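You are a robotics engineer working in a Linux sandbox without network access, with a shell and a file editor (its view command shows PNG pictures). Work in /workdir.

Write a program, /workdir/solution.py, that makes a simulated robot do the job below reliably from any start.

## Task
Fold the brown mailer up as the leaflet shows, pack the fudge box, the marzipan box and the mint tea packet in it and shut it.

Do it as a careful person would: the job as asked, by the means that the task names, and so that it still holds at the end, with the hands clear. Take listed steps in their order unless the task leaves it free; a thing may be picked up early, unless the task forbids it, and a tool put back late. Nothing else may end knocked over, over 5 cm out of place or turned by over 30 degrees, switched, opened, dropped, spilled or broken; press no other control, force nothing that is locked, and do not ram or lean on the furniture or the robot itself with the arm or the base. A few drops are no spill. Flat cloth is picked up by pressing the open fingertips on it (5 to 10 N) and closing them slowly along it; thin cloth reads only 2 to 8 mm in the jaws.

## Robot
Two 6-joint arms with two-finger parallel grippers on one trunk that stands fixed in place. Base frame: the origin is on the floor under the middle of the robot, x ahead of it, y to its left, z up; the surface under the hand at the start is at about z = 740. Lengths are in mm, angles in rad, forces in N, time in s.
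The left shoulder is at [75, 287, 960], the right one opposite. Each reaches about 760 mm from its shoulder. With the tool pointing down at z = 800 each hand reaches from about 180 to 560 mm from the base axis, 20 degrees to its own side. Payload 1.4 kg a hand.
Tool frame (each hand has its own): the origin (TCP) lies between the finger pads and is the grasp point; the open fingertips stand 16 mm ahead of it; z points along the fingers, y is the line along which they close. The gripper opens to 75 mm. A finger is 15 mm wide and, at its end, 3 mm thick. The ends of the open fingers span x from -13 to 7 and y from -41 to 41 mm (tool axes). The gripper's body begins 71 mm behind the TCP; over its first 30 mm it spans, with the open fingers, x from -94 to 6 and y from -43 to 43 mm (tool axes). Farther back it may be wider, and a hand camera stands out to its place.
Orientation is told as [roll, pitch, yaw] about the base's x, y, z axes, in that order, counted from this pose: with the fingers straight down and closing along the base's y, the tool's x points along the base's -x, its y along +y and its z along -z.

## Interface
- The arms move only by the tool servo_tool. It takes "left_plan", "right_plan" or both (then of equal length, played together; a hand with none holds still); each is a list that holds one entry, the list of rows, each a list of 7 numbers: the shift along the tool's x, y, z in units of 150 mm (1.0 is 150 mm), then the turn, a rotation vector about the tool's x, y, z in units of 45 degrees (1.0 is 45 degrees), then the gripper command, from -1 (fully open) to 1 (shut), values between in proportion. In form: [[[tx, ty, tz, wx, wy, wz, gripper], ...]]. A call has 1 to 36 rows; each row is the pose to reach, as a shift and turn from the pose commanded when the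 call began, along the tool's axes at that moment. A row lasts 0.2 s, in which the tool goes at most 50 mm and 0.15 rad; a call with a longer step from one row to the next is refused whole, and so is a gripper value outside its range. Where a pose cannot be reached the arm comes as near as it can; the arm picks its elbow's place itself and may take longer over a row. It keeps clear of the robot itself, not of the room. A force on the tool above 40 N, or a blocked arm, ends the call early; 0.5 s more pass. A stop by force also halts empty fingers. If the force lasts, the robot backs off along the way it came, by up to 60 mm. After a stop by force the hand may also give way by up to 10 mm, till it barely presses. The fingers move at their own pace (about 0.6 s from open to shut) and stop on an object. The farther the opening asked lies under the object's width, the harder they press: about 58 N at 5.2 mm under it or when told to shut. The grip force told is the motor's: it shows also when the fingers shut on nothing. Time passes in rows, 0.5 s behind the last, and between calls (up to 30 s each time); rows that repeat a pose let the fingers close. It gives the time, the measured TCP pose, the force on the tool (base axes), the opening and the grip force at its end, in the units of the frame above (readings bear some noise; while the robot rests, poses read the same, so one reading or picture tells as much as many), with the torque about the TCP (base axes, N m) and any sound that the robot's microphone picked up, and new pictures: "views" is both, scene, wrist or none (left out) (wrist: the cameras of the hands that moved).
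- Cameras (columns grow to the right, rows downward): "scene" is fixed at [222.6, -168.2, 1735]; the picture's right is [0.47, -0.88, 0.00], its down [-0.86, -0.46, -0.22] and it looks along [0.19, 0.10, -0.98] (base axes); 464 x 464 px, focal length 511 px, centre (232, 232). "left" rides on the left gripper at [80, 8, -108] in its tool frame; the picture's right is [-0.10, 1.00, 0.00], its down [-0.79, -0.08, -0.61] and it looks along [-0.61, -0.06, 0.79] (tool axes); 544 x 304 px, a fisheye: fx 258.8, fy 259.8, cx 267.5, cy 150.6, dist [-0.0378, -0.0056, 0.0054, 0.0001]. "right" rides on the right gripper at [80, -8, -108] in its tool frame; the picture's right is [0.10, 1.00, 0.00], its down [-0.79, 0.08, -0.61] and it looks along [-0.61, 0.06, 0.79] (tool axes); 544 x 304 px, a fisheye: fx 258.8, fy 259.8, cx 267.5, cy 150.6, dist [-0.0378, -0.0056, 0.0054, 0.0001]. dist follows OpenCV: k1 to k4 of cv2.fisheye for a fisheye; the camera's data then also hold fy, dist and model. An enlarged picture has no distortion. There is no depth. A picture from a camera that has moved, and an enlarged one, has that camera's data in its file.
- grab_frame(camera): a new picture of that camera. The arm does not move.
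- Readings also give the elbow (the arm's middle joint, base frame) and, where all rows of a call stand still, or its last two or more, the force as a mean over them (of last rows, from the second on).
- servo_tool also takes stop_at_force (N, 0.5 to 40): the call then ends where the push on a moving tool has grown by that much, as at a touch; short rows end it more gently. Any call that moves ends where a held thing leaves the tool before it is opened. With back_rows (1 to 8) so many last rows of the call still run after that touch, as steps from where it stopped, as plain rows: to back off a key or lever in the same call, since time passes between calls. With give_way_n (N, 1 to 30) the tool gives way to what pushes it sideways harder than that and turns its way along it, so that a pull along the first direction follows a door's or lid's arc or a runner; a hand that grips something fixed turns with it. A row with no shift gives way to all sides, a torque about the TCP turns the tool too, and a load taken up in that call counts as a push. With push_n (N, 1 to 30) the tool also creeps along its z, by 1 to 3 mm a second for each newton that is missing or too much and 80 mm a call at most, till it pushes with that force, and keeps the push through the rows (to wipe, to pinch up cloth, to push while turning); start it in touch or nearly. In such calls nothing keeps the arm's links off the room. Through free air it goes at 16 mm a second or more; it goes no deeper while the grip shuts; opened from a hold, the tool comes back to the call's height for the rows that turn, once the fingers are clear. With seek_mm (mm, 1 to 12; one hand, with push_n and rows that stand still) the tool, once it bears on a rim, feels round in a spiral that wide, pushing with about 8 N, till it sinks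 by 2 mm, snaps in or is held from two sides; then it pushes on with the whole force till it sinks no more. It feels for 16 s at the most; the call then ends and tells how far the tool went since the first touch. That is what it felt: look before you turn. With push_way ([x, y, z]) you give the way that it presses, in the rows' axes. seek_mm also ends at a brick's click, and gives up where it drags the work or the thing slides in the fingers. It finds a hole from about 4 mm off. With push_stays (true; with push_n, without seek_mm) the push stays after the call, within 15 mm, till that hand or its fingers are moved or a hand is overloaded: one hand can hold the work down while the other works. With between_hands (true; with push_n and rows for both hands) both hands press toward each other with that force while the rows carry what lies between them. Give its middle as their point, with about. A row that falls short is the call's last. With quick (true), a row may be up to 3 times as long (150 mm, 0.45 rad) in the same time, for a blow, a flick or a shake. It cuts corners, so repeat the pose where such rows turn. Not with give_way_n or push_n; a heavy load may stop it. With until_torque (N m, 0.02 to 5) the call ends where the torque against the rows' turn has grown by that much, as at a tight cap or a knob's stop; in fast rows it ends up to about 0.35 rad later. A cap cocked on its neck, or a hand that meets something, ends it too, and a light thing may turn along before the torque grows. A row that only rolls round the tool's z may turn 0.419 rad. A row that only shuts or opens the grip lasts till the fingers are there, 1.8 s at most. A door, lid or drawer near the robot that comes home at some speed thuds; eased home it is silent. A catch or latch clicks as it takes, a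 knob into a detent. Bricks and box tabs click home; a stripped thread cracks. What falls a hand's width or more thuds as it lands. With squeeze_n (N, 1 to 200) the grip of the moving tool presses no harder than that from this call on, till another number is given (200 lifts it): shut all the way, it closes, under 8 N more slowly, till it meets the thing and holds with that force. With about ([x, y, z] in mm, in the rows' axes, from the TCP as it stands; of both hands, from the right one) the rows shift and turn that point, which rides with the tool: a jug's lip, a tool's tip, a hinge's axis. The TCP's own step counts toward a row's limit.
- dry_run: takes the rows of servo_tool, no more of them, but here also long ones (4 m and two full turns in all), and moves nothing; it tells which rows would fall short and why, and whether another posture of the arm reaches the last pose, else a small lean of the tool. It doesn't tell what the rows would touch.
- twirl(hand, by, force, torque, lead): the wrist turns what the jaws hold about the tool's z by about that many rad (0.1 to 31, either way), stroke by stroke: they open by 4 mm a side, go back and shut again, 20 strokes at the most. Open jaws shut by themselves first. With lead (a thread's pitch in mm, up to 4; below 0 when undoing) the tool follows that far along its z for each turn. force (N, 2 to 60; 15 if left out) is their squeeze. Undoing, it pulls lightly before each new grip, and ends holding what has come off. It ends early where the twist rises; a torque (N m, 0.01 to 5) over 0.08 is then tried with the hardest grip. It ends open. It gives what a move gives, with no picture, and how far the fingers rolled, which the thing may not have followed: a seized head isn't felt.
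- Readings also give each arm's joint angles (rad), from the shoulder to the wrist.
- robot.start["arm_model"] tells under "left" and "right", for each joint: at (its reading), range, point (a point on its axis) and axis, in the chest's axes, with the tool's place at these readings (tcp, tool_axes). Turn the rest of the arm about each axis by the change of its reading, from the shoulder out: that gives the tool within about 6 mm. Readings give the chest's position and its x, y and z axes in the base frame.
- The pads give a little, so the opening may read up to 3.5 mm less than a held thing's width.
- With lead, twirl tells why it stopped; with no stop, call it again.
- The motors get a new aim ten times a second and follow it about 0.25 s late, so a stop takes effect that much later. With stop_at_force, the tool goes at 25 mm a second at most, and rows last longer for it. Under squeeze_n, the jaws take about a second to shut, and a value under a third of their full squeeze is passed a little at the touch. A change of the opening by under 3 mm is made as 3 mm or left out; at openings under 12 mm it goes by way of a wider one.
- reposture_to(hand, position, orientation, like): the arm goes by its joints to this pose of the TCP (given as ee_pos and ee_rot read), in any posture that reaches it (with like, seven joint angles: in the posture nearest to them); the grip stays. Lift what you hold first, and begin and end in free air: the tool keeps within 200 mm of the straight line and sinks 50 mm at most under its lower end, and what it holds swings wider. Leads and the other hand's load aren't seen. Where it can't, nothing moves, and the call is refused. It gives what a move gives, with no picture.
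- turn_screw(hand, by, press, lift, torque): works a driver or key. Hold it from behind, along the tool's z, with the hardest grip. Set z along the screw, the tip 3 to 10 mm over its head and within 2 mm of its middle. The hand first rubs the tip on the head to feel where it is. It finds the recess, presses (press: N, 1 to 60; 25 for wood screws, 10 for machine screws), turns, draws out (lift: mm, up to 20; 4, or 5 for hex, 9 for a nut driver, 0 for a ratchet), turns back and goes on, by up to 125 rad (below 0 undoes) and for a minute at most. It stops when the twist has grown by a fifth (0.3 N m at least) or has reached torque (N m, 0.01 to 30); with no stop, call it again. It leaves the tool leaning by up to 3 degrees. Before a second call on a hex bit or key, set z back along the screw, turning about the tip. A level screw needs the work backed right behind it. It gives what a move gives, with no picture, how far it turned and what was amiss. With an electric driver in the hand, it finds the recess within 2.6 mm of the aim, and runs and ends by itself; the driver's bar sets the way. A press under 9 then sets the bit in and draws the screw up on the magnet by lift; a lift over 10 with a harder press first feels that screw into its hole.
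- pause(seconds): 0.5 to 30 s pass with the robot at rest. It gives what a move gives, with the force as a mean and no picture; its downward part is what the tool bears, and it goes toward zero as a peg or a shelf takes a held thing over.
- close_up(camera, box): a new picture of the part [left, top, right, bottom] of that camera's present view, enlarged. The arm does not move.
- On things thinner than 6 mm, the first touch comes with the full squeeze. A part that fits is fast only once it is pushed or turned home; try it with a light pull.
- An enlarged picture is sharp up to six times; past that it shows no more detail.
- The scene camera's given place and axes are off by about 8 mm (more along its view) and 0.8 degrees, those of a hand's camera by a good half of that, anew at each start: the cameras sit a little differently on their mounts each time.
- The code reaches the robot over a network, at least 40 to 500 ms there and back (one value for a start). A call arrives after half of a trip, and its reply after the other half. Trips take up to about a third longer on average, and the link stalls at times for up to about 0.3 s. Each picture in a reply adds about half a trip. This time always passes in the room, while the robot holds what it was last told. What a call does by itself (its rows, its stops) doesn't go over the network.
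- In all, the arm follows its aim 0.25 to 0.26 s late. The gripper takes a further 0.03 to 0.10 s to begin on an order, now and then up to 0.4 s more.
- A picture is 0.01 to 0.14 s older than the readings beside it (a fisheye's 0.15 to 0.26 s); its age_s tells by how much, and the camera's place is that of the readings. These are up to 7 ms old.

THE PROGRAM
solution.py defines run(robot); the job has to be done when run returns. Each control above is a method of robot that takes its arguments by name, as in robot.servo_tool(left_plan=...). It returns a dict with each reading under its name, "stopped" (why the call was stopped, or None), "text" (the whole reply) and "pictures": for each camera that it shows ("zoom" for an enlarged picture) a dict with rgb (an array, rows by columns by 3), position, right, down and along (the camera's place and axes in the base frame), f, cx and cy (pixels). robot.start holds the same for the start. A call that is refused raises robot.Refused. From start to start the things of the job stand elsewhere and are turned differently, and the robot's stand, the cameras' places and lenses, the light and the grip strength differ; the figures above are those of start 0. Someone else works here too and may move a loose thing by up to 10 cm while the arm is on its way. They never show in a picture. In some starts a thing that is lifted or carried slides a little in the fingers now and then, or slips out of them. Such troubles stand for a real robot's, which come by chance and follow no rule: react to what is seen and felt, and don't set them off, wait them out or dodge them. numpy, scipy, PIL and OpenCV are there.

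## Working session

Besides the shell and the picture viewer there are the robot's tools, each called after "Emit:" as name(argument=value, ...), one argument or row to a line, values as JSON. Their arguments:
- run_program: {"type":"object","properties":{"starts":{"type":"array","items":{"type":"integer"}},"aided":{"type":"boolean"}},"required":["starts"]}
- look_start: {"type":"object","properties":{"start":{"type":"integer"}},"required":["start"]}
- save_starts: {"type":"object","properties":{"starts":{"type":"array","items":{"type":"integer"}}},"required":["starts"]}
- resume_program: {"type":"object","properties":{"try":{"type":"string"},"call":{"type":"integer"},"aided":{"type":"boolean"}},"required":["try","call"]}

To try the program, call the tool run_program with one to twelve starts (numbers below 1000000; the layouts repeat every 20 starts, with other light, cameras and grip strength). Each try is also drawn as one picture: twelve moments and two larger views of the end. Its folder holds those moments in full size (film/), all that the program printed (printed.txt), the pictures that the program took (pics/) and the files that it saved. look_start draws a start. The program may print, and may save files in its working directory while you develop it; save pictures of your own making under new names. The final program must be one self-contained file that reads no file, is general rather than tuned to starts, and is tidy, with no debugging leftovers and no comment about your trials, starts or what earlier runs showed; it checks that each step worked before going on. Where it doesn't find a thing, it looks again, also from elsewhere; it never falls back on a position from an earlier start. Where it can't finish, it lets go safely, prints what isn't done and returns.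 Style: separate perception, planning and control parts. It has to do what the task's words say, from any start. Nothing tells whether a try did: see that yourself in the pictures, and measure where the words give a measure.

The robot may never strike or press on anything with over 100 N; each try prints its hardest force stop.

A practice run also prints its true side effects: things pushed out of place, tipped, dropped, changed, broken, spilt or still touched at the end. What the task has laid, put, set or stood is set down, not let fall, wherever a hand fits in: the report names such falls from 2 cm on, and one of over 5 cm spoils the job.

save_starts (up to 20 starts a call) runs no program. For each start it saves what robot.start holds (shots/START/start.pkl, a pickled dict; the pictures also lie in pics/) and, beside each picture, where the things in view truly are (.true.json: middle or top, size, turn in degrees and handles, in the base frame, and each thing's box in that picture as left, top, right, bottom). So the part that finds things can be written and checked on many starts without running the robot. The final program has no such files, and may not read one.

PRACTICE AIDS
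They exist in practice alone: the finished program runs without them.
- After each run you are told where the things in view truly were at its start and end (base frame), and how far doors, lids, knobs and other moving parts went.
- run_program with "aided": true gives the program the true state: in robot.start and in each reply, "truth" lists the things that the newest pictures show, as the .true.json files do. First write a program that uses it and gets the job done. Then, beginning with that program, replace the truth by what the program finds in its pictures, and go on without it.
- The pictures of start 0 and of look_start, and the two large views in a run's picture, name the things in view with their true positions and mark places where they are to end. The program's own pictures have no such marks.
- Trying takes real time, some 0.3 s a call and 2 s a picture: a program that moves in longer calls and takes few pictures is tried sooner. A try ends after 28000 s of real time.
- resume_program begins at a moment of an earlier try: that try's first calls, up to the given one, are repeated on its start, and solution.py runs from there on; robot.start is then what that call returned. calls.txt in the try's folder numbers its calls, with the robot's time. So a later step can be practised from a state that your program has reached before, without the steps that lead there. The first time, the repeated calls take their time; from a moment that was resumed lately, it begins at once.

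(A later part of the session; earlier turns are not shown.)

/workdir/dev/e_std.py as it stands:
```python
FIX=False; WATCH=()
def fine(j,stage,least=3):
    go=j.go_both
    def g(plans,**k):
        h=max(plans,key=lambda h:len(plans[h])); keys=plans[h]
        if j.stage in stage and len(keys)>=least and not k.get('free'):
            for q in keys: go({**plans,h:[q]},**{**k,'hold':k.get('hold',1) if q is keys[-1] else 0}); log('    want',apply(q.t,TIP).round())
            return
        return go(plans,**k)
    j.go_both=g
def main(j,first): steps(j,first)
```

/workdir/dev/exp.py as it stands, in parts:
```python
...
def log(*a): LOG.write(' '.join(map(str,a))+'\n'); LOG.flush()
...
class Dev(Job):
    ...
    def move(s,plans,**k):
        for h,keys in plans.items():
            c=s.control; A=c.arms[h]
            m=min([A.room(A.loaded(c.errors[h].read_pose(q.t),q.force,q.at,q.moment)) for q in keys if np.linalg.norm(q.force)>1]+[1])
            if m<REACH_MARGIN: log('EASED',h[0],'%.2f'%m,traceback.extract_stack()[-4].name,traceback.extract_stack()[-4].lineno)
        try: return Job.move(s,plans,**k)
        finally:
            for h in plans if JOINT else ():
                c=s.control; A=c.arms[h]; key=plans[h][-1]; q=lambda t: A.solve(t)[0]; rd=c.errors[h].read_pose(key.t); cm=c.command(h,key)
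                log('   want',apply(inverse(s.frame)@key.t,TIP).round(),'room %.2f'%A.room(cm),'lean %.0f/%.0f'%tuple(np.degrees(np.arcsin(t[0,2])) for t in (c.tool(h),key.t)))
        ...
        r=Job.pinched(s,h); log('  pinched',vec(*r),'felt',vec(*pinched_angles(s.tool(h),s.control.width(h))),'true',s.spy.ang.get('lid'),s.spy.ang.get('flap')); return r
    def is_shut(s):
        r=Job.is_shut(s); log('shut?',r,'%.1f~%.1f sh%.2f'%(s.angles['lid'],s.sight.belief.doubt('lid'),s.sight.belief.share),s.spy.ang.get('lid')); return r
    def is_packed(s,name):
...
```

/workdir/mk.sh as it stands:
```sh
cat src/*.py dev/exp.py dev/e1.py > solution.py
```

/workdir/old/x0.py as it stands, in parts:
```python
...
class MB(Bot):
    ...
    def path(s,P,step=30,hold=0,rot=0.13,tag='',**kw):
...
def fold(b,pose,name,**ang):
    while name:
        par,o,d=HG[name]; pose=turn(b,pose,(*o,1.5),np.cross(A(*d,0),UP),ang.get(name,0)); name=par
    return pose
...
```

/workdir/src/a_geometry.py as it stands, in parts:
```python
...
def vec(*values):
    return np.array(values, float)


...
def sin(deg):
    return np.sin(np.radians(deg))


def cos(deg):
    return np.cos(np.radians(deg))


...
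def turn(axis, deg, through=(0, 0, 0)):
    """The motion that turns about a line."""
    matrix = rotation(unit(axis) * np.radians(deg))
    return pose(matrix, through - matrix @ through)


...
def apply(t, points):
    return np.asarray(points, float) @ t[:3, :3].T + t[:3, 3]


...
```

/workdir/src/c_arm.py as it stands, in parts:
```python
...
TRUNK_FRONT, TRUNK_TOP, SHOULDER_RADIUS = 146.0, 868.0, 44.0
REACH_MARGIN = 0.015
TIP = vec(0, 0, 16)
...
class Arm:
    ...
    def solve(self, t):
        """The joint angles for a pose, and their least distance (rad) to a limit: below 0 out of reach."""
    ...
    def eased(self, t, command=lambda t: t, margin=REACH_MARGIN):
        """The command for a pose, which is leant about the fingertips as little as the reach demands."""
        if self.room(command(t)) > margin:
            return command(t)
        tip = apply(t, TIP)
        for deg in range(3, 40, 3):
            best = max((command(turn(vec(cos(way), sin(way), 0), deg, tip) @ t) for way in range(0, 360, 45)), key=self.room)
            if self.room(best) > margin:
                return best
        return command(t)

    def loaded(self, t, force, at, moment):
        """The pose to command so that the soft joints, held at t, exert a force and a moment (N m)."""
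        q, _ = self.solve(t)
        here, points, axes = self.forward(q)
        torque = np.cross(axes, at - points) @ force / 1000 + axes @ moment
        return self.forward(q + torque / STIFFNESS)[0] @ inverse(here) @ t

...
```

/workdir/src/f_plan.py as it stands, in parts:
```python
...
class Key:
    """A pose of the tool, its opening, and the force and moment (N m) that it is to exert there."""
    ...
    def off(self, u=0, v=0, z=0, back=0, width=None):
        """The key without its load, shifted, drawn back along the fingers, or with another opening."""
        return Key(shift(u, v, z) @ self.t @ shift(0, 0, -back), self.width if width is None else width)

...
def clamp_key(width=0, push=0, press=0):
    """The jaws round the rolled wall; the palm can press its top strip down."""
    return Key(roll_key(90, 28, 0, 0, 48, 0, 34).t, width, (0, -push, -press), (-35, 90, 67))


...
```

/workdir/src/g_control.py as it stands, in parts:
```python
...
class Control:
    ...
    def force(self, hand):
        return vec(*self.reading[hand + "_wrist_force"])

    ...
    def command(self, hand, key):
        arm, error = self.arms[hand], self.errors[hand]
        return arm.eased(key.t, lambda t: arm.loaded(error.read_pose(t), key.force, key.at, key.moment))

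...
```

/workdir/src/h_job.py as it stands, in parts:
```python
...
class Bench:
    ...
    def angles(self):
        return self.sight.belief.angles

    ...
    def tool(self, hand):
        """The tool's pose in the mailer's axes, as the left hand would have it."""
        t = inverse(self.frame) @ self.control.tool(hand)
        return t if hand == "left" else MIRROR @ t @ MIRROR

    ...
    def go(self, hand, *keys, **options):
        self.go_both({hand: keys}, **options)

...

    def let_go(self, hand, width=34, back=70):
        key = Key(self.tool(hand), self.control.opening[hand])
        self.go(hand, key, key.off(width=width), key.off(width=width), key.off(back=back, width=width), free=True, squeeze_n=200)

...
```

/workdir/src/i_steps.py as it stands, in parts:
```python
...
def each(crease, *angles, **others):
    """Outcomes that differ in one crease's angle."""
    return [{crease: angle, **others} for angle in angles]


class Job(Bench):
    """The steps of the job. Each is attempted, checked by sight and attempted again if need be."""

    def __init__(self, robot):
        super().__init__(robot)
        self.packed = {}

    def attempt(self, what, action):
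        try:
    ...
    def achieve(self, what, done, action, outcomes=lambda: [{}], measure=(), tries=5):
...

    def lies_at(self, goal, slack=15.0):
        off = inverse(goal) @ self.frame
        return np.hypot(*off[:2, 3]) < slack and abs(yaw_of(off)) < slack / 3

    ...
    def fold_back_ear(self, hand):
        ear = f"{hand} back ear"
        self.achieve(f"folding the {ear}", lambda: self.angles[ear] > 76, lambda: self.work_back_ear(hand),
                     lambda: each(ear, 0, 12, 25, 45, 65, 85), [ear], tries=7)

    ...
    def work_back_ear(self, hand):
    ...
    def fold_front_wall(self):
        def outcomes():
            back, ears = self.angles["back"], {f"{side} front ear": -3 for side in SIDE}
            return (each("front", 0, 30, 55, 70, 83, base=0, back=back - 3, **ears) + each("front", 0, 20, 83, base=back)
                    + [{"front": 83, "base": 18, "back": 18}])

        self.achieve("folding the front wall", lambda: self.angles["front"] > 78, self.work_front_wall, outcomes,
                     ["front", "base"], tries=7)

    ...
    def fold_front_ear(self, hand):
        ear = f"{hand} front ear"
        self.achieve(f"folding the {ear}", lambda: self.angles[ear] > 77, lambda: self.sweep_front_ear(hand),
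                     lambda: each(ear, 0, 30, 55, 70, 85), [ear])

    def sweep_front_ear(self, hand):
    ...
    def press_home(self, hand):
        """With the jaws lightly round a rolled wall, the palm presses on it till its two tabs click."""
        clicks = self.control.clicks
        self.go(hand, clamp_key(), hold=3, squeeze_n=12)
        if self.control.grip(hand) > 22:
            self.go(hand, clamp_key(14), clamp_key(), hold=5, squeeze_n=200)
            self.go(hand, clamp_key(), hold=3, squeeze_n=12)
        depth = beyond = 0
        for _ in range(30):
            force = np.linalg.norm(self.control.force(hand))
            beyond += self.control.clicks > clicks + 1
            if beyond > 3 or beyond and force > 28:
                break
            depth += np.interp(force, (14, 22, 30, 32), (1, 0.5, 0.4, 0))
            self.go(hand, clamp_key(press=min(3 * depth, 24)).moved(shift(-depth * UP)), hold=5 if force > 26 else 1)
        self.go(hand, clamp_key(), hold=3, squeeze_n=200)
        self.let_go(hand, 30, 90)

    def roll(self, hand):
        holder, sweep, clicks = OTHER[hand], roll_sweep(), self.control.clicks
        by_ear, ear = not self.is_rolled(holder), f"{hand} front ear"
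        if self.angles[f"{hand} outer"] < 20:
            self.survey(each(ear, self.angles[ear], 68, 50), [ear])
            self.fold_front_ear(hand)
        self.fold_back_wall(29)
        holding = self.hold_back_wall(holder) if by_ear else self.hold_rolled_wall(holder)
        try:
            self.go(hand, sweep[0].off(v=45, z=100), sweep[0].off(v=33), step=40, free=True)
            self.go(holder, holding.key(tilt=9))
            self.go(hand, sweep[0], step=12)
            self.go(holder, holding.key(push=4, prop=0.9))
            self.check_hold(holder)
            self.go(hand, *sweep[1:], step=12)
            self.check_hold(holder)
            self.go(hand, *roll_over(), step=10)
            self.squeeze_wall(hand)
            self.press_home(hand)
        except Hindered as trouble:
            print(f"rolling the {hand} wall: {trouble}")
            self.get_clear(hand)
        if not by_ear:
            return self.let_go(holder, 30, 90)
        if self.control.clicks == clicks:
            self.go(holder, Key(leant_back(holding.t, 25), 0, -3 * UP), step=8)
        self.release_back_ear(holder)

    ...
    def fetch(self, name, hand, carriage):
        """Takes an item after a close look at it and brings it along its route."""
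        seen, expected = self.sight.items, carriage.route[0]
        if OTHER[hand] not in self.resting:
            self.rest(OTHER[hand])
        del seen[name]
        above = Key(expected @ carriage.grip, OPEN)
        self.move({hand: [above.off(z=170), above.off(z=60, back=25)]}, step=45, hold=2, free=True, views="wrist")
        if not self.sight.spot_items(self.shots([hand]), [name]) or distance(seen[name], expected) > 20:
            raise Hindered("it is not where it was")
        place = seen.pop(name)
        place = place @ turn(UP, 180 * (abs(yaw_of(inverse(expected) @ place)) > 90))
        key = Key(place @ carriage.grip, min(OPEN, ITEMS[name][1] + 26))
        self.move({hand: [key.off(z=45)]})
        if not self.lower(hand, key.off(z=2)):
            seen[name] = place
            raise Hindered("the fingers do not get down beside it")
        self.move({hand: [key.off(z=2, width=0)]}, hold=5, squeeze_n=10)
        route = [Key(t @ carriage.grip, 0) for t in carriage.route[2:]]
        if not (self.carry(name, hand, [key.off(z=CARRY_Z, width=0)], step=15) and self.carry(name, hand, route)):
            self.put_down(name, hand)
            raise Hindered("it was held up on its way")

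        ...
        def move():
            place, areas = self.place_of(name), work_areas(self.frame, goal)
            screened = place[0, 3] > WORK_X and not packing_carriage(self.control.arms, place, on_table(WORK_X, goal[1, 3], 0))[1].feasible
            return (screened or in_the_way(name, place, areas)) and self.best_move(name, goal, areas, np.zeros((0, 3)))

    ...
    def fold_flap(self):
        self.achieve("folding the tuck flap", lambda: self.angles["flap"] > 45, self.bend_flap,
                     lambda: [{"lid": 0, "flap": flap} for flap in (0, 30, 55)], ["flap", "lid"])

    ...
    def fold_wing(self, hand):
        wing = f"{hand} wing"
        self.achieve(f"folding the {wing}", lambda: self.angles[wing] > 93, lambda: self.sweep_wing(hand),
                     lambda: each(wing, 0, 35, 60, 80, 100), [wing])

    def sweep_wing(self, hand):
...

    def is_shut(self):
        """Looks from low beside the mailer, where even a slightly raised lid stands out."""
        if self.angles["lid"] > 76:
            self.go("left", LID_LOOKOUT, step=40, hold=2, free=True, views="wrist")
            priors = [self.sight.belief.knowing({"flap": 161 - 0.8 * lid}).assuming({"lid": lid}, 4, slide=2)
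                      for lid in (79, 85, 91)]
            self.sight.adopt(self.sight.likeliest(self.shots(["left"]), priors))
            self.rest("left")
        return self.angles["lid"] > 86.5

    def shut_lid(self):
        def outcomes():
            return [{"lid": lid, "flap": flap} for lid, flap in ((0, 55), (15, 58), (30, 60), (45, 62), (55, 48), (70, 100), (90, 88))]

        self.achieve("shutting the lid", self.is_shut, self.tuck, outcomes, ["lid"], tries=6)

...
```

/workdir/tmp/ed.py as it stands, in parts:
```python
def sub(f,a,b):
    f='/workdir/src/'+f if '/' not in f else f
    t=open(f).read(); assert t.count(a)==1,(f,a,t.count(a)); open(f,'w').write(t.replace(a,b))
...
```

```bash
cd /workdir; cat tmp/ed.py; cp -r src old/src_152; python3 - <<'EOF'
import sys; sys.path.insert(0,'tmp')
from ed import *
sub('src/c_arm.py','''        """The command for a pose, which is leant about the fingertips as little as the reach demands."""
        if self.room(command(t)) > margin:
            return command(t)
        tip = apply(t, TIP)
        for deg in range(3, 40, 3):
            best = max((command(turn(vec(cos(way), sin(way), 0), deg, tip) @ t) for way in range(0, 360, 45)), key=self.room)
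            if self.room(best) > margin:
                return best
        return command(t)
''','''        """The command for a pose, which is leant about the fingertips as little as the reach demands.

        The command has to keep to the joints' ranges, and the pose itself to their hard stops.
        """
        def room(t):
            return min(self.room(command(t)), self.solve(t)[1] + HARD_STOP)

        if room(t) > margin:
            return command(t)
        tip = apply(t, TIP)
        for deg in range(3, 40, 3):
            best = max((turn(vec(cos(way), sin(way), 0), deg, tip) @ t for way in range(0, 360, 45)), key=room)
            if room(best) > margin:
                return command(best)
        return command(t)
''')
sub('src/c_arm.py','REACH_MARGIN = 0.015','REACH_MARGIN, HARD_STOP = 0.015, 0.05')
f='src/i_steps.py'
sub(f,'''class Job(Bench):''','''def falling(least):
    """The angles that a crease has to show, check by check: sight errs by a few degrees, so a repeated fold needs less."""
    return iter([least, *np.arange(least, 0, -1.0)])


class Job(Bench):''')
sub(f,'''    def lies_at(self''','''    def fold(self, crease, least, action, outcomes, also=(), tries=7):
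        bars = falling(least)
        self.achieve(f"folding the {crease}", lambda: self.angles[crease] > next(bars), action, outcomes,
                     [crease, *also], tries)

    def lies_at(self''')
sub(f,'''        self.achieve(f"folding the {ear}", lambda: self.angles[ear] > 76, lambda: self.work_back_ear(hand),
                     lambda: each(ear, 0, 12, 25, 45, 65, 85), [ear], tries=7)''','''        self.achieve(f"folding the {ear}", lambda: self.angles[ear] > 76, lambda: self.work_back_ear(hand),
                     lambda: each(ear, 0, 12, 25, 45, 65, 85), [ear], tries=10)''')
sub(f,'''        self.achieve("folding the front wall", lambda: self.angles["front"] > 78, self.work_front_wall, outcomes,
                     ["front", "base"], tries=7)''','''        self.fold("front", 78, self.work_front_wall, outcomes, ["base"])''')
sub(f,'''        self.achieve(f"folding the {ear}", lambda: self.angles[ear] > 77, lambda: self.sweep_front_ear(hand),
                     lambda: each(ear, 0, 30, 55, 70, 85), [ear])''','''        self.fold(ear, 77, lambda: self.sweep_front_ear(hand), lambda: each(ear, 0, 30, 55, 70, 85))''')
sub(f,'''        self.achieve("folding the tuck flap", lambda: self.angles["flap"] > 45, self.bend_flap,
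                     lambda: [{"lid": 0, "flap": flap} for flap in (0, 30, 55)], ["flap", "lid"])''','''        self.fold("flap", 45, self.bend_flap, lambda: each("flap", 0, 30, 55, lid=0), ["lid"])''')
sub(f,'''        self.achieve(f"folding the {wing}", lambda: self.angles[wing] > 93, lambda: self.sweep_wing(hand),
                     lambda: each(wing, 0, 35, 60, 80, 100), [wing])''','''        self.fold(wing, 93, lambda: self.sweep_wing(hand), lambda: each(wing, 0, 35, 60, 80, 100))''')
sub(f,'''    def is_shut(self):
        """Looks from low beside the mailer, where even a slightly raised lid stands out."""''','''    def lid_angle(self):
        """Looks from low beside the mailer, where even a slightly raised lid stands out."""''')
sub(f,'''        return self.angles["lid"] > 86.5
''','''        return self.angles["lid"]
''')
sub(f,'''        self.achieve("shutting the lid", self.is_shut, self.tuck, outcomes, ["lid"], tries=6)''','''        bars = falling(86.5)
        self.achieve("shutting the lid", lambda: self.lid_angle() > max(next(bars), 84), self.tuck, outcomes, ["lid"], tries=6)''')
sub(f,'for _ in range(30):','for _ in range(36):')
sub(f,'''        self.go(hand, clamp_key(), hold=3, squeeze_n=200)
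        self.let_go(hand, 30, 90)''','''        self.go(hand, clamp_key(), hold=3, squeeze_n=200)
        self.let_go(hand, 30, 45, 40)''')
sub(f,'return self.let_go(holder, 30, 90)','return self.let_go(holder, 30, 45, 40)')
sub(f,'''        self.move({hand: [key.off(z=45)]})
''','''        self.move({hand: [key.off(z=45)]}, free=True)
''')
sub(f,'''        self.move({hand: [key.off(z=2, width=0)]}, hold=5, squeeze_n=10)
''','''        on_table_top = self.control.force(hand)[2] > 8
        self.move({hand: [key.off(z=6 if on_table_top else 2, width=0)]}, hold=5, squeeze_n=10)
''')
sub('src/h_job.py','''    def let_go(self, hand, width=34, back=70):
        key = Key(self.tool(hand), self.control.opening[hand])
        self.go(hand, key, key.off(width=width), key.off(width=width), key.off(back=back, width=width), free=True, squeeze_n=200)''','''    def let_go(self, hand, width=34, back=70, up=0):
        key = Key(self.tool(hand), self.control.opening[hand])
        opened = key.off(width=width)
        self.go(hand, key, opened, opened, opened.off(z=up, back=back), free=True, squeeze_n=200)''')
sub('dev/exp.py','''    def is_shut(s):
        r=Job.is_shut(s);''','''    def lid_angle(s):
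        r=Job.lid_angle(s);''')
sub('dev/exp.py',"log('shut?',r,","log('shut?',")
sub('dev/exp.py','''        try: return Job.move(s,plans,**k)''','''            m=min(A.solve(q.t)[1] for q in keys)+HARD_STOP
            if m<REACH_MARGIN: log('HARD',h[0],'%.2f'%m,[(f.name,f.lineno) for f in traceback.extract_stack() if f.name not in ('go','go_both','move','approach')][-1])
        try: return Job.move(s,plans,**k)''')
EOF
cp dev/e_std.py dev/e1.py; sh mk.sh; python3 -c "import solution"; cat sm
```

```text
def sub(f,a,b):
    f='/workdir/src/'+f if '/' not in f else f
    t=open(f).read(); assert t.count(a)==1,(f,a,t.count(a)); open(f,'w').write(t.replace(a,b))
def between(f,a,b,new):
    f='/workdir/src/'+f if '/' not in f else f
    t=open(f).read(); i=t.index(a); j=t.index(b,i+1); open(f,'w').write(t[:i]+new+t[j:])
#!/bin/bash
# compact summary: per stage number of surveys and the last result; all !! lines
for d in $(ls -d /workdir/runs/${1:-$(ls /workdir/runs | tail -1 | cut -c1-3)}*); do /workdir/lg ${d##*/} 130 s | python3 -c "
import sys,re
o=[]
for l in sys.stdin:
    l=l.rstrip()
    if l.startswith('=='): o.append('\n['+l.split()[1]+']')
    elif l.startswith('S@'):
        w=l.split(); o.append(w[0][1:]+('' if w[1]=='n2' else w[1])+('' if float(w[2][2:])>.85 else w[2])+' '+' '.join(x.split('~')[0] for x in w[3:] if '=' in x or ':' in x))
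    elif l.startswith(('fetch','CAL',' ','resume','<')): continue
    elif l.startswith('END'): o.append('\n'+l[:40])
    elif l.startswith('!!'): o.append('\n  '+re.sub(r'stopped in|the force on the tool passed its|\(the read.*','',l)[:110]+'\n  ')
    else: o.append(l[:60])
t=' '.join(o); t=re.sub(r'\n(\[\d+\])',r' \1',t); print(re.sub(' +',' ',t))
"; done
```

Emit:
run_program(
  starts=[43,44,45,46,50,51,41],
  aided=true,
)

```text
start 43: the program ran to its end; ended at 1118 s after 362 calls; force stops 2, the hardest at 47 N; side effects: none; picture: runs/157_start43/film.png
truly, at the start (base frame, mm): brown mailer middle [354.0, 169.0, 741.0], turned -89.0 degrees; fudge box middle [526.0, 356.0, 749.0], turned -118.0 degrees; brown mailer inside top [358.0, 169.0, 743.0], turned -89.0 degrees; marzipan box middle [283.0, -158.0, 749.0], turned 78.0 degrees; mint tea packet middle [540.0, -65.0, 749.0], turned 156.0 degrees; brown mailer right inner wall middle [359.0, -25.0, 741.0], turned to 0.0 degrees (shut 90.0, open 0.0); brown mailer right front ear middle [268.0, 51.0, 741.0], turned to -0.0 degrees (shut 90.0, open 0.0); brown mailer right wall top middle [358.0, 9.0, 741.0], turned to 0.0 degrees (shut 90.0, open 0.0); brown mailer right outer wall middle [357.0, 44.0, 741.0], turned to -0.0 degrees (shut 90.0, open 0.0); brown mailer left front ear middle [262.0, 283.0, 741.0], turned to -0.0 degrees (shut 90.0, open 0.0); brown mailer left outer wall middle [351.0, 294.0, 741.0], turned to -0.0 degrees (shut 90.0, open 0.0); brown mailer left wall top middle [350.0, 329.0, 741.0], turned to 0.0 degrees (shut 90.0, open 0.0); brown mailer front wall middle [264.0, 167.0, 741.0], turned to 0.0 degrees (shut 90.0, open 0.0); brown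 mailer right back ear middle [446.0, 55.0, 741.0], turned to 0.0 degrees (shut 90.0, open 0.0); brown mailer left inner wall middle [349.0, 363.0, 741.0], turned to 0.0 degrees (shut 90.0, open 0.0); brown mailer left back ear middle [440.0, 287.0, 741.0], turned to 0.0 degrees (shut 90.0, open 0.0)
truly, at the end (base frame, mm): brown mailer middle [357.0, -5.0, 741.0], turned -85.0 degrees; brown mailer left wall top middle [349.0, 84.0, 805.0], turned to 79.4 degrees (shut 90.0, open 0.0); brown mailer right wall top middle [365.0, -95.0, 805.0], turned to 80.6 degrees (shut 90.0, open 0.0); brown mailer left lid wing middle [349.0, 73.0, 786.0], turned to 96.9 degrees (shut 90.0, open 0.0); brown mailer left outer wall middle [348.0, 88.0, 773.0], turned to 89.6 degrees (shut 90.0, open 0.0); brown mailer right lid wing middle [363.0, -77.0, 788.0], turned to 116.1 degrees (shut 90.0, open 0.0); brown mailer right outer wall middle [365.0, -98.0, 773.0], turned to 89.6 degrees (shut 90.0, open 0.0); brown mailer left inner wall middle [349.0, 81.0, 775.0], turned to 99.8 degrees (shut 90.0, open 0.0); brown mailer right inner wall middle [365.0, -91.0, 775.0], turned to 98.7 degrees (shut 90.0, open 0.0); long slat middle [411.0, -253.0, 770.0], turned -180.0 degrees; short slat middle [411.0, -293.0, 770.0], turned -180.0 degrees; brown mailer lid middle [359.0, -5.0, 809.0], turned to 85.4 degrees (shut 90.0, open 0.0); brown mailer tuck flap middle [301.0, -10.0, 786.0], turned to 93.6 degrees (shut 90.0, open 0.0); long slat middle [411.0, -333.0, 770.0], turned -180.0 degrees; brown mailer front wall middle [298.0, -11.0, 773.0], turned to 89.2 degrees (shut 90.0, open 0.0); slat stand middle [411.0, -313.0, 752.0], turned -90.0 degrees
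truly, parts that move: brown mailer right inner wall turns from 90 (shut) to 0 (open) degrees: 0 at the start, 0 to 106.2 on the way, 98.7 at the end; brown mailer right front ear turns from 90 (shut) to 0 (open) degrees: -0 at the start, -16.5 to 142.1 on the way, 89.5 at the end; brown mailer right wall top turns from 90 (shut) to 0 (open) degrees: 0 at the start, 0 to 99.2 on the way, 80.6 at the end; brown mailer right outer wall turns from 90 (shut) to 0 (open) degrees: -0 at the start, -0 to 90.4 on the way, 89.6 at the end; brown mailer left front ear turns from 90 (shut) to 0 (open) degrees: -0 at the start, -16.5 to 143.8 on the way, 89.5 at the end; brown mailer left outer wall turns from 90 (shut) to 0 (open) degrees: -0 at the start, -0 to 90.4 on the way, 89.6 at the end; brown mailer left wall top turns from 90 (shut) to 0 (open) degrees: 0 at the start, 0 to 82 on the way, 79.4 at the end; brown mailer front wall turns from 90 (shut) to 0 (open) degrees: 0 at the start, 0 to 143.8 on the way, 89.2 at the end

start 44: the program ran to its end; ended at 826 s after 311 calls; force stops 0; side effects: none; picture: runs/157_start44/film.png
truly, at the start (base frame, mm): brown mailer middle [273.0, -35.0, 741.0], turned -98.0 degrees; fudge box middle [462.0, 206.0, 749.0], turned -149.0 degrees; brown mailer inside top [277.0, -36.0, 743.0], turned -98.0 degrees; marzipan box middle [268.0, -323.0, 749.0], turned 18.0 degrees; mint tea packet middle [535.0, -264.0, 749.0], turned -9.0 degrees; brown mailer left outer wall middle [289.0, 89.0, 741.0], turned to -0.0 degrees (shut 90.0, open 0.0); brown mailer front wall middle [183.0, -23.0, 741.0], turned to 0.0 degrees (shut 90.0, open 0.0); brown mailer right back ear middle [346.0, -162.0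, 741.0], turned to 0.0 degrees (shut 90.0, open 0.0); brown mailer left front ear middle [200.0, 92.0, 741.0], turned to -0.0 degrees (shut 90.0, open 0.0); brown mailer right inner wall middle [247.0, -227.0, 741.0], turned to 0.0 degrees (shut 90.0, open 0.0); brown mailer back wall middle [363.0, -47.0, 741.0], turned to -0.0 degrees (shut 90.0, open 0.0); brown mailer left wall top middle [294.0, 123.0, 741.0], turned to 0.0 degrees (shut 90.0, open 0.0); brown mailer right wall top middle [251.0, -193.0, 741.0], turned to 0.0 degrees (shut 90.0, open 0.0); long slat middle [361.0, -403.0, 770.0], turned -180.0 degrees; brown mailer left back ear middle [377.0, 68.0, 741.0], turned to 0.0 degrees (shut 90.0, open 0.0); brown mailer right lid wing middle [437.0, -163.0, 741.0], turned to 0.0 degrees (shut 90.0, open 0.0)
truly, at the end (base frame, mm): brown mailer middle [347.0, 24.0, 741.0], turned -87.0 degrees; brown mailer left wall top middle [343.0, 114.0, 805.0], turned to 81.1 degrees (shut 90.0, open 0.0); brown mailer right wall top middle [351.0, -66.0, 805.0], turned to 79.7 degrees (shut 90.0, open 0.0); brown mailer left outer wall middle [343.0, 117.0, 773.0], turned to 89.6 degrees (shut 90.0, open 0.0); brown mailer right outer wall middle [351.0, -70.0, 773.0], turned to 89.6 degrees (shut 90.0, open 0.0); brown mailer left inner wall middle [343.0, 110.0, 775.0], turned to 98.2 degrees (shut 90.0, open 0.0); brown mailer right inner wall middle [351.0, -63.0, 775.0], turned to 99.6 degrees (shut 90.0, open 0.0); brown mailer right lid wing middle [352.0, -56.0, 779.0], turned to 95.9 degrees (shut 90.0, open 0.0); thumb screw middle [351.0, 431.0, 779.0], turned -90.0 degrees; brown mailer lid middle [348.0, 24.0, 802.0], turned to 91.5 degrees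 (shut 90.0, open 0.0); waste strainer middle [261.0, 431.0, 765.0], turned -90.0 degrees; long slat middle [361.0, -403.0, 770.0], turned -180.0 degrees; brown mailer front wall middle [288.0, 21.0, 773.0], turned to 89.3 degrees (shut 90.0, open 0.0); brown mailer tuck flap middle [291.0, 21.0, 772.0], turned to 88.1 degrees (shut 90.0, open 0.0); brown mailer back wall middle [406.0, 26.0, 773.0], turned to 90.8 degrees (shut 90.0, open 0.0); waste cover middle [441.0, 431.0, 765.0], turned -90.0 degrees
truly, parts that move: brown mailer left outer wall turns from 90 (shut) to 0 (open) degrees: -0 at the start, -0 to 90.4 on the way, 89.6 at the end; brown mailer front wall turns from 90 (shut) to 0 (open) degrees: 0 at the start, 0 to 143.5 on the way, 89.3 at the end; brown mailer right back ear turns from 90 (shut) to 0 (open) degrees: 0 at the start, 0 to 151.5 on the way, 89.5 at the end; brown mailer left front ear turns from 90 (shut) to 0 (open) degrees: -0 at the start, -15 to 138.8 on the way, 89.5 at the end; brown mailer right inner wall turns from 90 (shut) to 0 (open) degrees: 0 at the start, 0 to 111.1 on the way, 99.6 at the end; brown mailer back wall turns from 90 (shut) to 0 (open) degrees: -0 at the start, -0 to 92.3 on the way, 90.8 at the end; brown mailer left wall top turns from 90 (shut) to 0 (open) degrees: 0 at the start, 0 to 98.9 on the way, 81.1 at the end; brown mailer right wall top turns from 90 (shut) to 0 (open) degrees: 0 at the start, 0 to 81.8 on the way, 79.7 at the end

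start 45: the program ran to its end; ended at 905 s after 305 calls; force stops 0; side effects: none; picture: runs/157_start45/film.png
truly, at the start (base frame, mm): brown mailer middle [386.0, 24.0, 741.0], turned -97.0 degrees; fudge box middle [598.0, 234.0, 749.0], turned -13.0 degrees; brown mailer inside top [390.0, 23.0, 743.0], turned -97.0 degrees; marzipan box middle [415.0, -254.0, 749.0], turned -15.0 degrees; mint tea packet middle [544.0, -218.0, 749.0], turned 103.0 degrees; brown mailer right inner wall middle [362.0, -169.0, 741.0], turned to 0.0 degrees (shut 90.0, open 0.0); brown mailer right wall top middle [366.0, -135.0, 741.0], turned to 0.0 degrees (shut 90.0, open 0.0); brown mailer left front ear middle [313.0, 151.0, 741.0], turned to -0.0 degrees (shut 90.0, open 0.0); brown mailer right outer wall middle [370.0, -100.0, 741.0], turned to -0.0 degrees (shut 90.0, open 0.0); brown mailer front wall middle [297.0, 35.0, 741.0], turned to 0.0 degrees (shut 90.0, open 0.0); brown mailer left outer wall middle [402.0, 148.0, 741.0], turned to -0.0 degrees (shut 90.0, open 0.0); brown mailer right front ear middle [283.0, -80.0, 741.0], turned to -0.0 degrees (shut 90.0, open 0.0); brown mailer right back ear middle [460.0, -103.0, 741.0], turned to 0.0 degrees (shut 90.0, open 0.0); brown mailer left wall top middle [407.0, 183.0, 741.0], turned to 0.0 degrees (shut 90.0, open 0.0); brown mailer left inner wall middle [411.0, 217.0, 741.0], turned to 0.0 degrees (shut 90.0, open 0.0); brown mailer left back ear middle [490.0, 128.0, 741.0], turned to 0.0 degrees (shut 90.0, open 0.0)
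truly, at the end (base frame, mm): brown mailer middle [354.0, 30.0, 741.0], turned -90.0 degrees; brown mailer left wall top middle [353.0, 120.0, 805.0], turned to 82.4 degrees (shut 90.0, open 0.0); brown mailer right wall top middle [355.0, -60.0, 805.0], turned to 81.5 degrees (shut 90.0, open 0.0); brown mailer left outer wall middle [353.0, 124.0, 773.0], turned to 89.6 degrees (shut 90.0, open 0.0); brown mailer right outer wall middle [355.0, -63.0, 773.0], turned to 89.6 degrees (shut 90.0, open 0.0); brown mailer left inner wall middle [353.0, 117.0, 774.0], turned to 96.9 degrees (shut 90.0, open 0.0); brown mailer right inner wall middle [355.0, -56.0, 775.0], turned to 97.7 degrees (shut 90.0, open 0.0); brown mailer right lid wing middle [356.0, -49.0, 779.0], turned to 97.4 degrees (shut 90.0, open 0.0); brown mailer lid middle [355.0, 30.0, 802.0], turned to 91.5 degrees (shut 90.0, open 0.0); brown mailer front wall middle [295.0, 30.0, 773.0], turned to 89.3 degrees (shut 90.0, open 0.0); long slat middle [461.0, -353.0, 770.0], turned -180.0 degrees; brown mailer back wall middle [413.0, 31.0, 773.0], turned to 90.8 degrees (shut 90.0, open 0.0); waste strainer middle [361.0, 481.0, 765.0], turned -90.0 degrees; short slat middle [461.0, -393.0, 770.0], turned -180.0 degrees; thumb screw middle [451.0, 481.0, 779.0], turned -90.0 degrees; slat stand middle [461.0, -413.0, 752.0], turned -90.0 degrees
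truly, parts that move: brown mailer right inner wall turns from 90 (shut) to 0 (open) degrees: 0 at the start, 0 to 107.6 on the way, 97.7 at the end; brown mailer right wall top turns from 90 (shut) to 0 (open) degrees: 0 at the start, 0 to 98.4 on the way, 81.5 at the end; brown mailer left front ear turns from 90 (shut) to 0 (open) degrees: -0 at the start, -13.3 to 139.5 on the way, 89.5 at the end; brown mailer right outer wall turns from 90 (shut) to 0 (open) degrees: -0 at the start, -0 to 90.4 on the way, 89.6 at the end; brown mailer front wall turns from 90 (shut) to 0 (open) degrees: 0 at the start, 0 to 142.7 on the way, 89.3 at the end; brown mailer left outer wall turns from 90 (shut) to 0 (open) degrees: -0 at the start, -0 to 90.6 on the way, 89.6 at the end; brown mailer right front ear turns from 90 (shut) to 0 (open) degrees: -0 at the start, -13.3 to 142.6 on the way, 89.5 at the end; brown mailer right back ear turns from 90 (shut) to 0 (open) degrees: 0 at the start, 0 to 152.8 on the way, 89.5 at the end

start 46: the program ran to its end; ended at 814 s after 307 calls; force stops 0; side effects: none; picture: runs/157_start46/film.png
truly, at the start (base frame, mm): brown mailer middle [379.0, 117.0, 741.0], turned -91.0 degrees; fudge box middle [489.0, 316.0, 749.0], turned -178.0 degrees; brown mailer inside top [383.0, 117.0, 743.0], turned -91.0 degrees; marzipan box middle [330.0, -158.0, 749.0], turned -39.0 degrees; mint tea packet middle [574.0, -136.0, 749.0], turned 32.0 degrees; brown mailer left front ear middle [292.0, 235.0, 741.0], turned to -0.0 degrees (shut 90.0, open 0.0); brown mailer left outer wall middle [381.0, 242.0, 741.0], turned to -0.0 degrees (shut 90.0, open 0.0); brown mailer right inner wall middle [375.0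, -77.0, 741.0], turned to 0.0 degrees (shut 90.0, open 0.0); brown mailer left wall top middle [382.0, 277.0, 741.0], turned to 0.0 degrees (shut 90.0, open 0.0); brown mailer right wall top middle [376.0, -43.0, 741.0], turned to 0.0 degrees (shut 90.0, open 0.0); brown mailer left inner wall middle [383.0, 311.0, 741.0], turned to 0.0 degrees (shut 90.0, open 0.0); brown mailer right front ear middle [287.0, 3.0, 741.0], turned to -0.0 degrees (shut 90.0, open 0.0); brown mailer front wall middle [289.0, 119.0, 741.0], turned to 0.0 degrees (shut 90.0, open 0.0); brown mailer right outer wall middle [376.0, -8.0, 741.0], turned to -0.0 degrees (shut 90.0, open 0.0); brown mailer left back ear middle [470.0, 232.0, 741.0], turned to 0.0 degrees (shut 90.0, open 0.0); brown mailer right back ear middle [466.0, -1.0, 741.0], turned to 0.0 degrees (shut 90.0, open 0.0)
truly, at the end (base frame, mm): brown mailer middle [350.0, 26.0, 741.0], turned -89.0 degrees; brown mailer left wall top middle [348.0, 117.0, 805.0], turned to 80.2 degrees (shut 90.0, open 0.0); brown mailer right wall top middle [352.0, -64.0, 805.0], turned to 81.0 degrees (shut 90.0, open 0.0); brown mailer left outer wall middle [348.0, 120.0, 773.0], turned to 89.6 degrees (shut 90.0, open 0.0); brown mailer right outer wall middle [352.0, -67.0, 773.0], turned to 89.6 degrees (shut 90.0, open 0.0); brown mailer left inner wall middle [348.0, 113.0, 775.0], turned to 99.0 degrees (shut 90.0, open 0.0); brown mailer right inner wall middle [351.0, -60.0, 775.0], turned to 98.3 degrees (shut 90.0, open 0.0); brown mailer right lid wing middle [352.0, -54.0, 779.0], turned to 93.0 degrees (shut 90.0, open 0.0); long slat middle [411.0, -303.0, 770.0], turned -180.0 degrees; short slat middle [411.0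, -343.0, 770.0], turned -180.0 degrees; brown mailer lid middle [351.0, 26.0, 802.0], turned to 91.5 degrees (shut 90.0, open 0.0); brown mailer front wall middle [291.0, 25.0, 773.0], turned to 89.3 degrees (shut 90.0, open 0.0); brown mailer tuck flap middle [294.0, 25.0, 772.0], turned to 88.1 degrees (shut 90.0, open 0.0); long slat middle [411.0, -383.0, 770.0], turned -180.0 degrees; slat stand middle [411.0, -363.0, 752.0], turned -90.0 degrees; brown mailer back wall middle [408.0, 27.0, 773.0], turned to 90.8 degrees (shut 90.0, open 0.0)
truly, parts that move: brown mailer left front ear turns from 90 (shut) to 0 (open) degrees: -0 at the start, -14.2 to 144.8 on the way, 89.5 at the end; brown mailer left outer wall turns from 90 (shut) to 0 (open) degrees: -0 at the start, -0 to 90.4 on the way, 89.6 at the end; brown mailer right inner wall turns from 90 (shut) to 0 (open) degrees: 0 at the start, 0 to 109.7 on the way, 98.3 at the end; brown mailer left wall top turns from 90 (shut) to 0 (open) degrees: 0 at the start, 0 to 81.4 on the way, 80.2 at the end; brown mailer right wall top turns from 90 (shut) to 0 (open) degrees: 0 at the start, 0 to 99 on the way, 81 at the end; brown mailer left inner wall turns from 90 (shut) to 0 (open) degrees: 0 at the start, 0 to 107.9 on the way, 99 at the end; brown mailer right front ear turns from 90 (shut) to 0 (open) degrees: -0 at the start, -14.2 to 140.7 on the way, 89.5 at the end; brown mailer front wall turns from 90 (shut) to 0 (open) degrees: 0 at the start, 0 to 143.1 on the way, 89.3 at the end

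start 50: the program ran to its end; ended at 814 s after 307 calls; force stops 0; side effects: none; picture: runs/157_start50/film.png
truly, at the start (base frame, mm): brown mailer middle [364.0, 125.0, 741.0], turned -120.0 degrees; fudge box middle [589.0, 270.0, 749.0], turned -164.0 degrees; brown mailer inside top [368.0, 123.0, 743.0], turned -120.0 degrees; marzipan box middle [470.0, -220.0, 749.0], turned 108.0 degrees; mint tea packet middle [611.0, -173.0, 749.0], turned 5.0 degrees; short slat middle [411.0, -423.0, 770.0], turned -180.0 degrees; brown mailer front wall middle [286.0, 170.0, 741.0], turned to 0.0 degrees (shut 90.0, open 0.0); long slat middle [411.0, -383.0, 770.0], turned -180.0 degrees; short slat middle [411.0, -343.0, 770.0], turned -180.0 degrees; brown mailer left front ear middle [346.0, 270.0, 741.0], turned to -0.0 degrees (shut 90.0, open 0.0); brown mailer right front ear middle [228.0, 70.0, 741.0], turned to -0.0 degrees (shut 90.0, open 0.0); slat stand middle [411.0, -363.0, 752.0], turned -90.0 degrees; long slat middle [411.0, -303.0, 770.0], turned -180.0 degrees; brown mailer left outer wall middle [427.0, 233.0, 741.0], turned to -0.0 degrees (shut 90.0, open 0.0); brown mailer right outer wall middle [301.0, 17.0, 741.0], turned to -0.0 degrees (shut 90.0, open 0.0); brown mailer back wall middle [442.0, 79.0, 741.0], turned to -0.0 degrees (shut 90.0, open 0.0)
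truly, at the end (base frame, mm): brown mailer middle [347.0, 31.0, 741.0], turned -89.0 degrees; brown mailer left wall top middle [345.0, 121.0, 805.0], turned to 78.4 degrees (shut 90.0, open 0.0); brown mailer right wall top middle [349.0, -59.0, 805.0], turned to 81.1 degrees (shut 90.0, open 0.0); brown mailer left outer wall middle [345.0, 124.0, 773.0], turned to 89.7 degrees (shut 90.0, open 0.0); brown mailer right outer wall middle [349.0, -63.0, 773.0], turned to 89.6 degrees (shut 90.0, open 0.0); brown mailer left inner wall middle [345.0, 117.0, 775.0], turned to 100.8 degrees (shut 90.0, open 0.0); brown mailer right inner wall middle [349.0, -55.0, 775.0], turned to 98.1 degrees (shut 90.0, open 0.0); long slat middle [411.0, -303.0, 770.0], turned -180.0 degrees; short slat middle [411.0, -343.0, 770.0], turned -180.0 degrees; brown mailer lid middle [348.0, 31.0, 802.0], turned to 91.5 degrees (shut 90.0, open 0.0); brown mailer front wall middle [288.0, 29.0, 773.0], turned to 89.3 degrees (shut 90.0, open 0.0); long slat middle [411.0, -383.0, 770.0], turned -180.0 degrees; slat stand middle [411.0, -363.0, 752.0], turned -90.0 degrees; short slat middle [411.0, -423.0, 770.0], turned -180.0 degrees; waste strainer middle [311.0, 531.0, 765.0], turned -90.0 degrees; thumb screw middle [401.0, 531.0, 779.0], turned -90.0 degrees
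truly, parts that move: brown mailer front wall turns from 90 (shut) to 0 (open) degrees: 0 at the start, 0 to 142.9 on the way, 89.3 at the end; brown mailer left front ear turns from 90 (shut) to 0 (open) degrees: -0 at the start, -13.7 to 144.4 on the way, 89.5 at the end; brown mailer right front ear turns from 90 (shut) to 0 (open) degrees: -0 at the start, -13.7 to 142.7 on the way, 89.5 at the end; brown mailer left outer wall turns from 90 (shut) to 0 (open) degrees: -0 at the start, -0 to 90.4 on the way, 89.7 at the end; brown mailer right outer wall turns from 90 (shut) to 0 (open) degrees: -0 at the start, -0 to 90.4 on the way, 89.6 at the end; brown mailer back wall turns from 90 (shut) to 0 (open) degrees: -0 at the start, -0 to 91.4 on the way, 90.8 at the end; brown mailer right inner wall turns from 90 (shut) to 0 (open) degrees: 0 at the start, 0 to 106.7 on the way, 98.1 at the end; brown mailer right wall top turns from 90 (shut) to 0 (open) degrees: 0 at the start, 0 to 97.8 on the way, 81.1 at the end

start 51: the program ran to its end; ended at 843 s after 311 calls; force stops 0; side effects: none; picture: runs/157_start51/film.png
truly, at the start (base frame, mm): brown mailer middle [304.0, 7.0, 741.0], turned -108.0 degrees; fudge box middle [536.0, 249.0, 749.0], turned 174.0 degrees; brown mailer inside top [308.0, 6.0, 743.0], turned -108.0 degrees; marzipan box middle [294.0, -283.0, 749.0], turned 28.0 degrees; mint tea packet middle [545.0, -217.0, 749.0], turned 127.0 degrees; brown mailer left outer wall middle [343.0, 126.0, 741.0], turned to -0.0 degrees (shut 90.0, open 0.0); brown mailer right back ear middle [353.0, -131.0, 741.0], turned to 0.0 degrees (shut 90.0, open 0.0); brown mailer left wall top middle [353.0, 159.0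, 741.0], turned to 0.0 degrees (shut 90.0, open 0.0); brown mailer left front ear middle [255.0, 145.0, 741.0], turned to -0.0 degrees (shut 90.0, open 0.0); brown mailer right lid wing middle [443.0, -149.0, 741.0], turned to 0.0 degrees (shut 90.0, open 0.0); brown mailer left inner wall middle [364.0, 191.0, 741.0], turned to 0.0 degrees (shut 90.0, open 0.0); brown mailer right wall top middle [255.0, -145.0, 741.0], turned to 0.0 degrees (shut 90.0, open 0.0); brown mailer right outer wall middle [266.0, -112.0, 741.0], turned to -0.0 degrees (shut 90.0, open 0.0); brown mailer right inner wall middle [244.0, -178.0, 741.0], turned to 0.0 degrees (shut 90.0, open 0.0); brown mailer left back ear middle [425.0, 90.0, 741.0], turned to 0.0 degrees (shut 90.0, open 0.0); brown mailer front wall middle [218.0, 34.0, 741.0], turned to 0.0 degrees (shut 90.0, open 0.0)
truly, at the end (base frame, mm): brown mailer middle [349.0, 28.0, 741.0], turned -88.0 degrees; brown mailer left wall top middle [346.0, 119.0, 805.0], turned to 79.6 degrees (shut 90.0, open 0.0); brown mailer right wall top middle [353.0, -62.0, 805.0], turned to 80.4 degrees (shut 90.0, open 0.0); brown mailer left outer wall middle [345.0, 122.0, 773.0], turned to 89.6 degrees (shut 90.0, open 0.0); brown mailer left inner wall middle [346.0, 115.0, 775.0], turned to 99.7 degrees (shut 90.0, open 0.0); brown mailer right outer wall middle [353.0, -65.0, 773.0], turned to 89.6 degrees (shut 90.0, open 0.0); brown mailer right inner wall middle [353.0, -58.0, 775.0], turned to 98.8 degrees (shut 90.0, open 0.0); long slat middle [361.0, -353.0, 770.0], turned -180.0 degrees; brown mailer lid middle [350.0, 29.0, 802.0], turned to 91.5 degrees (shut 90.0, open 0.0); short slat middle [361.0, -393.0,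 770.0], turned -180.0 degrees; brown mailer front wall middle [290.0, 26.0, 773.0], turned to 89.3 degrees (shut 90.0, open 0.0); brown mailer back wall middle [408.0, 31.0, 773.0], turned to 90.8 degrees (shut 90.0, open 0.0); thumb screw middle [351.0, 481.0, 779.0], turned -90.0 degrees; slat stand middle [361.0, -413.0, 752.0], turned -90.0 degrees; waste strainer middle [261.0, 481.0, 765.0], turned -90.0 degrees; long slat middle [361.0, -433.0, 770.0], turned -180.0 degrees
truly, parts that move: brown mailer left outer wall turns from 90 (shut) to 0 (open) degrees: -0 at the start, -0 to 90.4 on the way, 89.6 at the end; brown mailer right back ear turns from 90 (shut) to 0 (open) degrees: 0 at the start, 0 to 153.1 on the way, 89.5 at the end; brown mailer left wall top turns from 90 (shut) to 0 (open) degrees: 0 at the start, 0 to 80.5 on the way, 79.6 at the end; brown mailer left front ear turns from 90 (shut) to 0 (open) degrees: -0 at the start, -15.3 to 142.3 on the way, 89.5 at the end; brown mailer right lid wing turns from 90 (shut) to 0 (open) degrees: 0 at the start, -2.6 to 166 on the way, 97.2 at the end; brown mailer left inner wall turns from 90 (shut) to 0 (open) degrees: 0 at the start, 0 to 111.1 on the way, 99.7 at the end; brown mailer right wall top turns from 90 (shut) to 0 (open) degrees: 0 at the start, 0 to 98.1 on the way, 80.4 at the end; brown mailer right outer wall turns from 90 (shut) to 0 (open) degrees: -0 at the start, -0 to 90.4 on the way, 89.6 at the end

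start 41: the program ran to its end; ended at 891 s after 293 calls; force stops 0; side effects: none; picture: runs/157_start41/film.png
truly, at the start (base frame, mm): brown mailer middle [379.0, 29.0, 741.0], turned -77.0 degrees; fudge box middle [516.0, 246.0, 749.0], turned -25.0 degrees; brown mailer inside top [382.0, 30.0, 743.0], turned -77.0 degrees; marzipan box middle [363.0, -273.0, 749.0], turned 38.0 degrees; mint tea packet middle [530.0, -155.0, 749.0], turned 134.0 degrees; brown mailer left front ear middle [266.0, 123.0, 741.0], turned to -0.0 degrees (shut 90.0, open 0.0); brown mailer left outer wall middle [351.0, 151.0, 741.0], turned to -0.0 degrees (shut 90.0, open 0.0); brown mailer left wall top middle [343.0, 185.0, 741.0], turned to 0.0 degrees (shut 90.0, open 0.0); brown mailer front wall middle [291.0, 9.0, 741.0], turned to 0.0 degrees (shut 90.0, open 0.0); brown mailer left inner wall middle [336.0, 218.0, 741.0], turned to 0.0 degrees (shut 90.0, open 0.0); brown mailer left back ear middle [440.0, 162.0, 741.0], turned to 0.0 degrees (shut 90.0, open 0.0); brown mailer back wall middle [467.0, 49.0, 741.0], turned to -0.0 degrees (shut 90.0, open 0.0); brown mailer right front ear middle [317.0, -104.0, 741.0], turned to -0.0 degrees (shut 90.0, open 0.0); brown mailer right outer wall middle [406.0, -93.0, 741.0], turned to -0.0 degrees (shut 90.0, open 0.0); brown mailer left lid wing middle [531.0, 171.0, 741.0], turned to 0.0 degrees (shut 90.0, open 0.0); brown mailer right wall top middle [414.0, -127.0, 741.0], turned to 0.0 degrees (shut 90.0, open 0.0)
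truly, at the end (base frame, mm): brown mailer middle [351.0, 22.0, 741.0], turned -88.0 degrees; brown mailer left wall top middle [348.0, 112.0, 805.0], turned to 78.9 degrees (shut 90.0, open 0.0); brown mailer right wall top middle [354.0, -68.0, 805.0], turned to 81.2 degrees (shut 90.0, open 0.0); brown mailer left outer wall middle [348.0, 115.0, 773.0], turned to 89.7 degrees (shut 90.0, open 0.0); brown mailer left inner wall middle [348.0, 108.0, 775.0], turned to 100.3 degrees (shut 90.0, open 0.0); brown mailer right outer wall middle [354.0, -71.0, 773.0], turned to 89.6 degrees (shut 90.0, open 0.0); brown mailer right inner wall middle [354.0, -64.0, 775.0], turned to 98.1 degrees (shut 90.0, open 0.0); long slat middle [411.0, -353.0, 770.0], turned -180.0 degrees; brown mailer lid middle [352.0, 22.0, 802.0], turned to 91.5 degrees (shut 90.0, open 0.0); short slat middle [411.0, -393.0, 770.0], turned -180.0 degrees; brown mailer front wall middle [292.0, 20.0, 773.0], turned to 89.3 degrees (shut 90.0, open 0.0); brown mailer tuck flap middle [295.0, 20.0, 772.0], turned to 88.1 degrees (shut 90.0, open 0.0); brown mailer back wall middle [410.0, 24.0, 773.0], turned to 90.8 degrees (shut 90.0, open 0.0); slat stand middle [411.0, -413.0, 752.0], turned -90.0 degrees; long slat middle [411.0, -433.0, 770.0], turned -180.0 degrees; waste strainer middle [311.0, 481.0, 765.0], turned -90.0 degrees
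truly, parts that move: brown mailer left front ear turns from 90 (shut) to 0 (open) degrees: -0 at the start, -14.6 to 144 on the way, 89.5 at the end; brown mailer left outer wall turns from 90 (shut) to 0 (open) degrees: -0 at the start, -0 to 90.4 on the way, 89.7 at the end; brown mailer left wall top turns from 90 (shut) to 0 (open) degrees: 0 at the start, 0 to 84.7 on the way, 78.9 at the end; brown mailer front wall turns from 90 (shut) to 0 (open) degrees: 0 at the start, 0 to 143.3 on the way, 89.3 at the end; brown mailer left inner wall turns from 90 (shut) to 0 (open) degrees: 0 at the start, 0 to 110.5 on the way, 100.3 at the end; brown mailer left back ear turns from 90 (shut) to 0 (open) degrees: 0 at the start, 0 to 153 on the way, 89.5 at the end; brown mailer back wall turns from 90 (shut) to 0 (open) degrees: -0 at the start, -0 to 92.2 on the way, 90.8 at the end; brown mailer right front ear turns from 90 (shut) to 0 (open) degrees: -0 at the start, -14.6 to 141.3 on the way, 89.5 at the end
```

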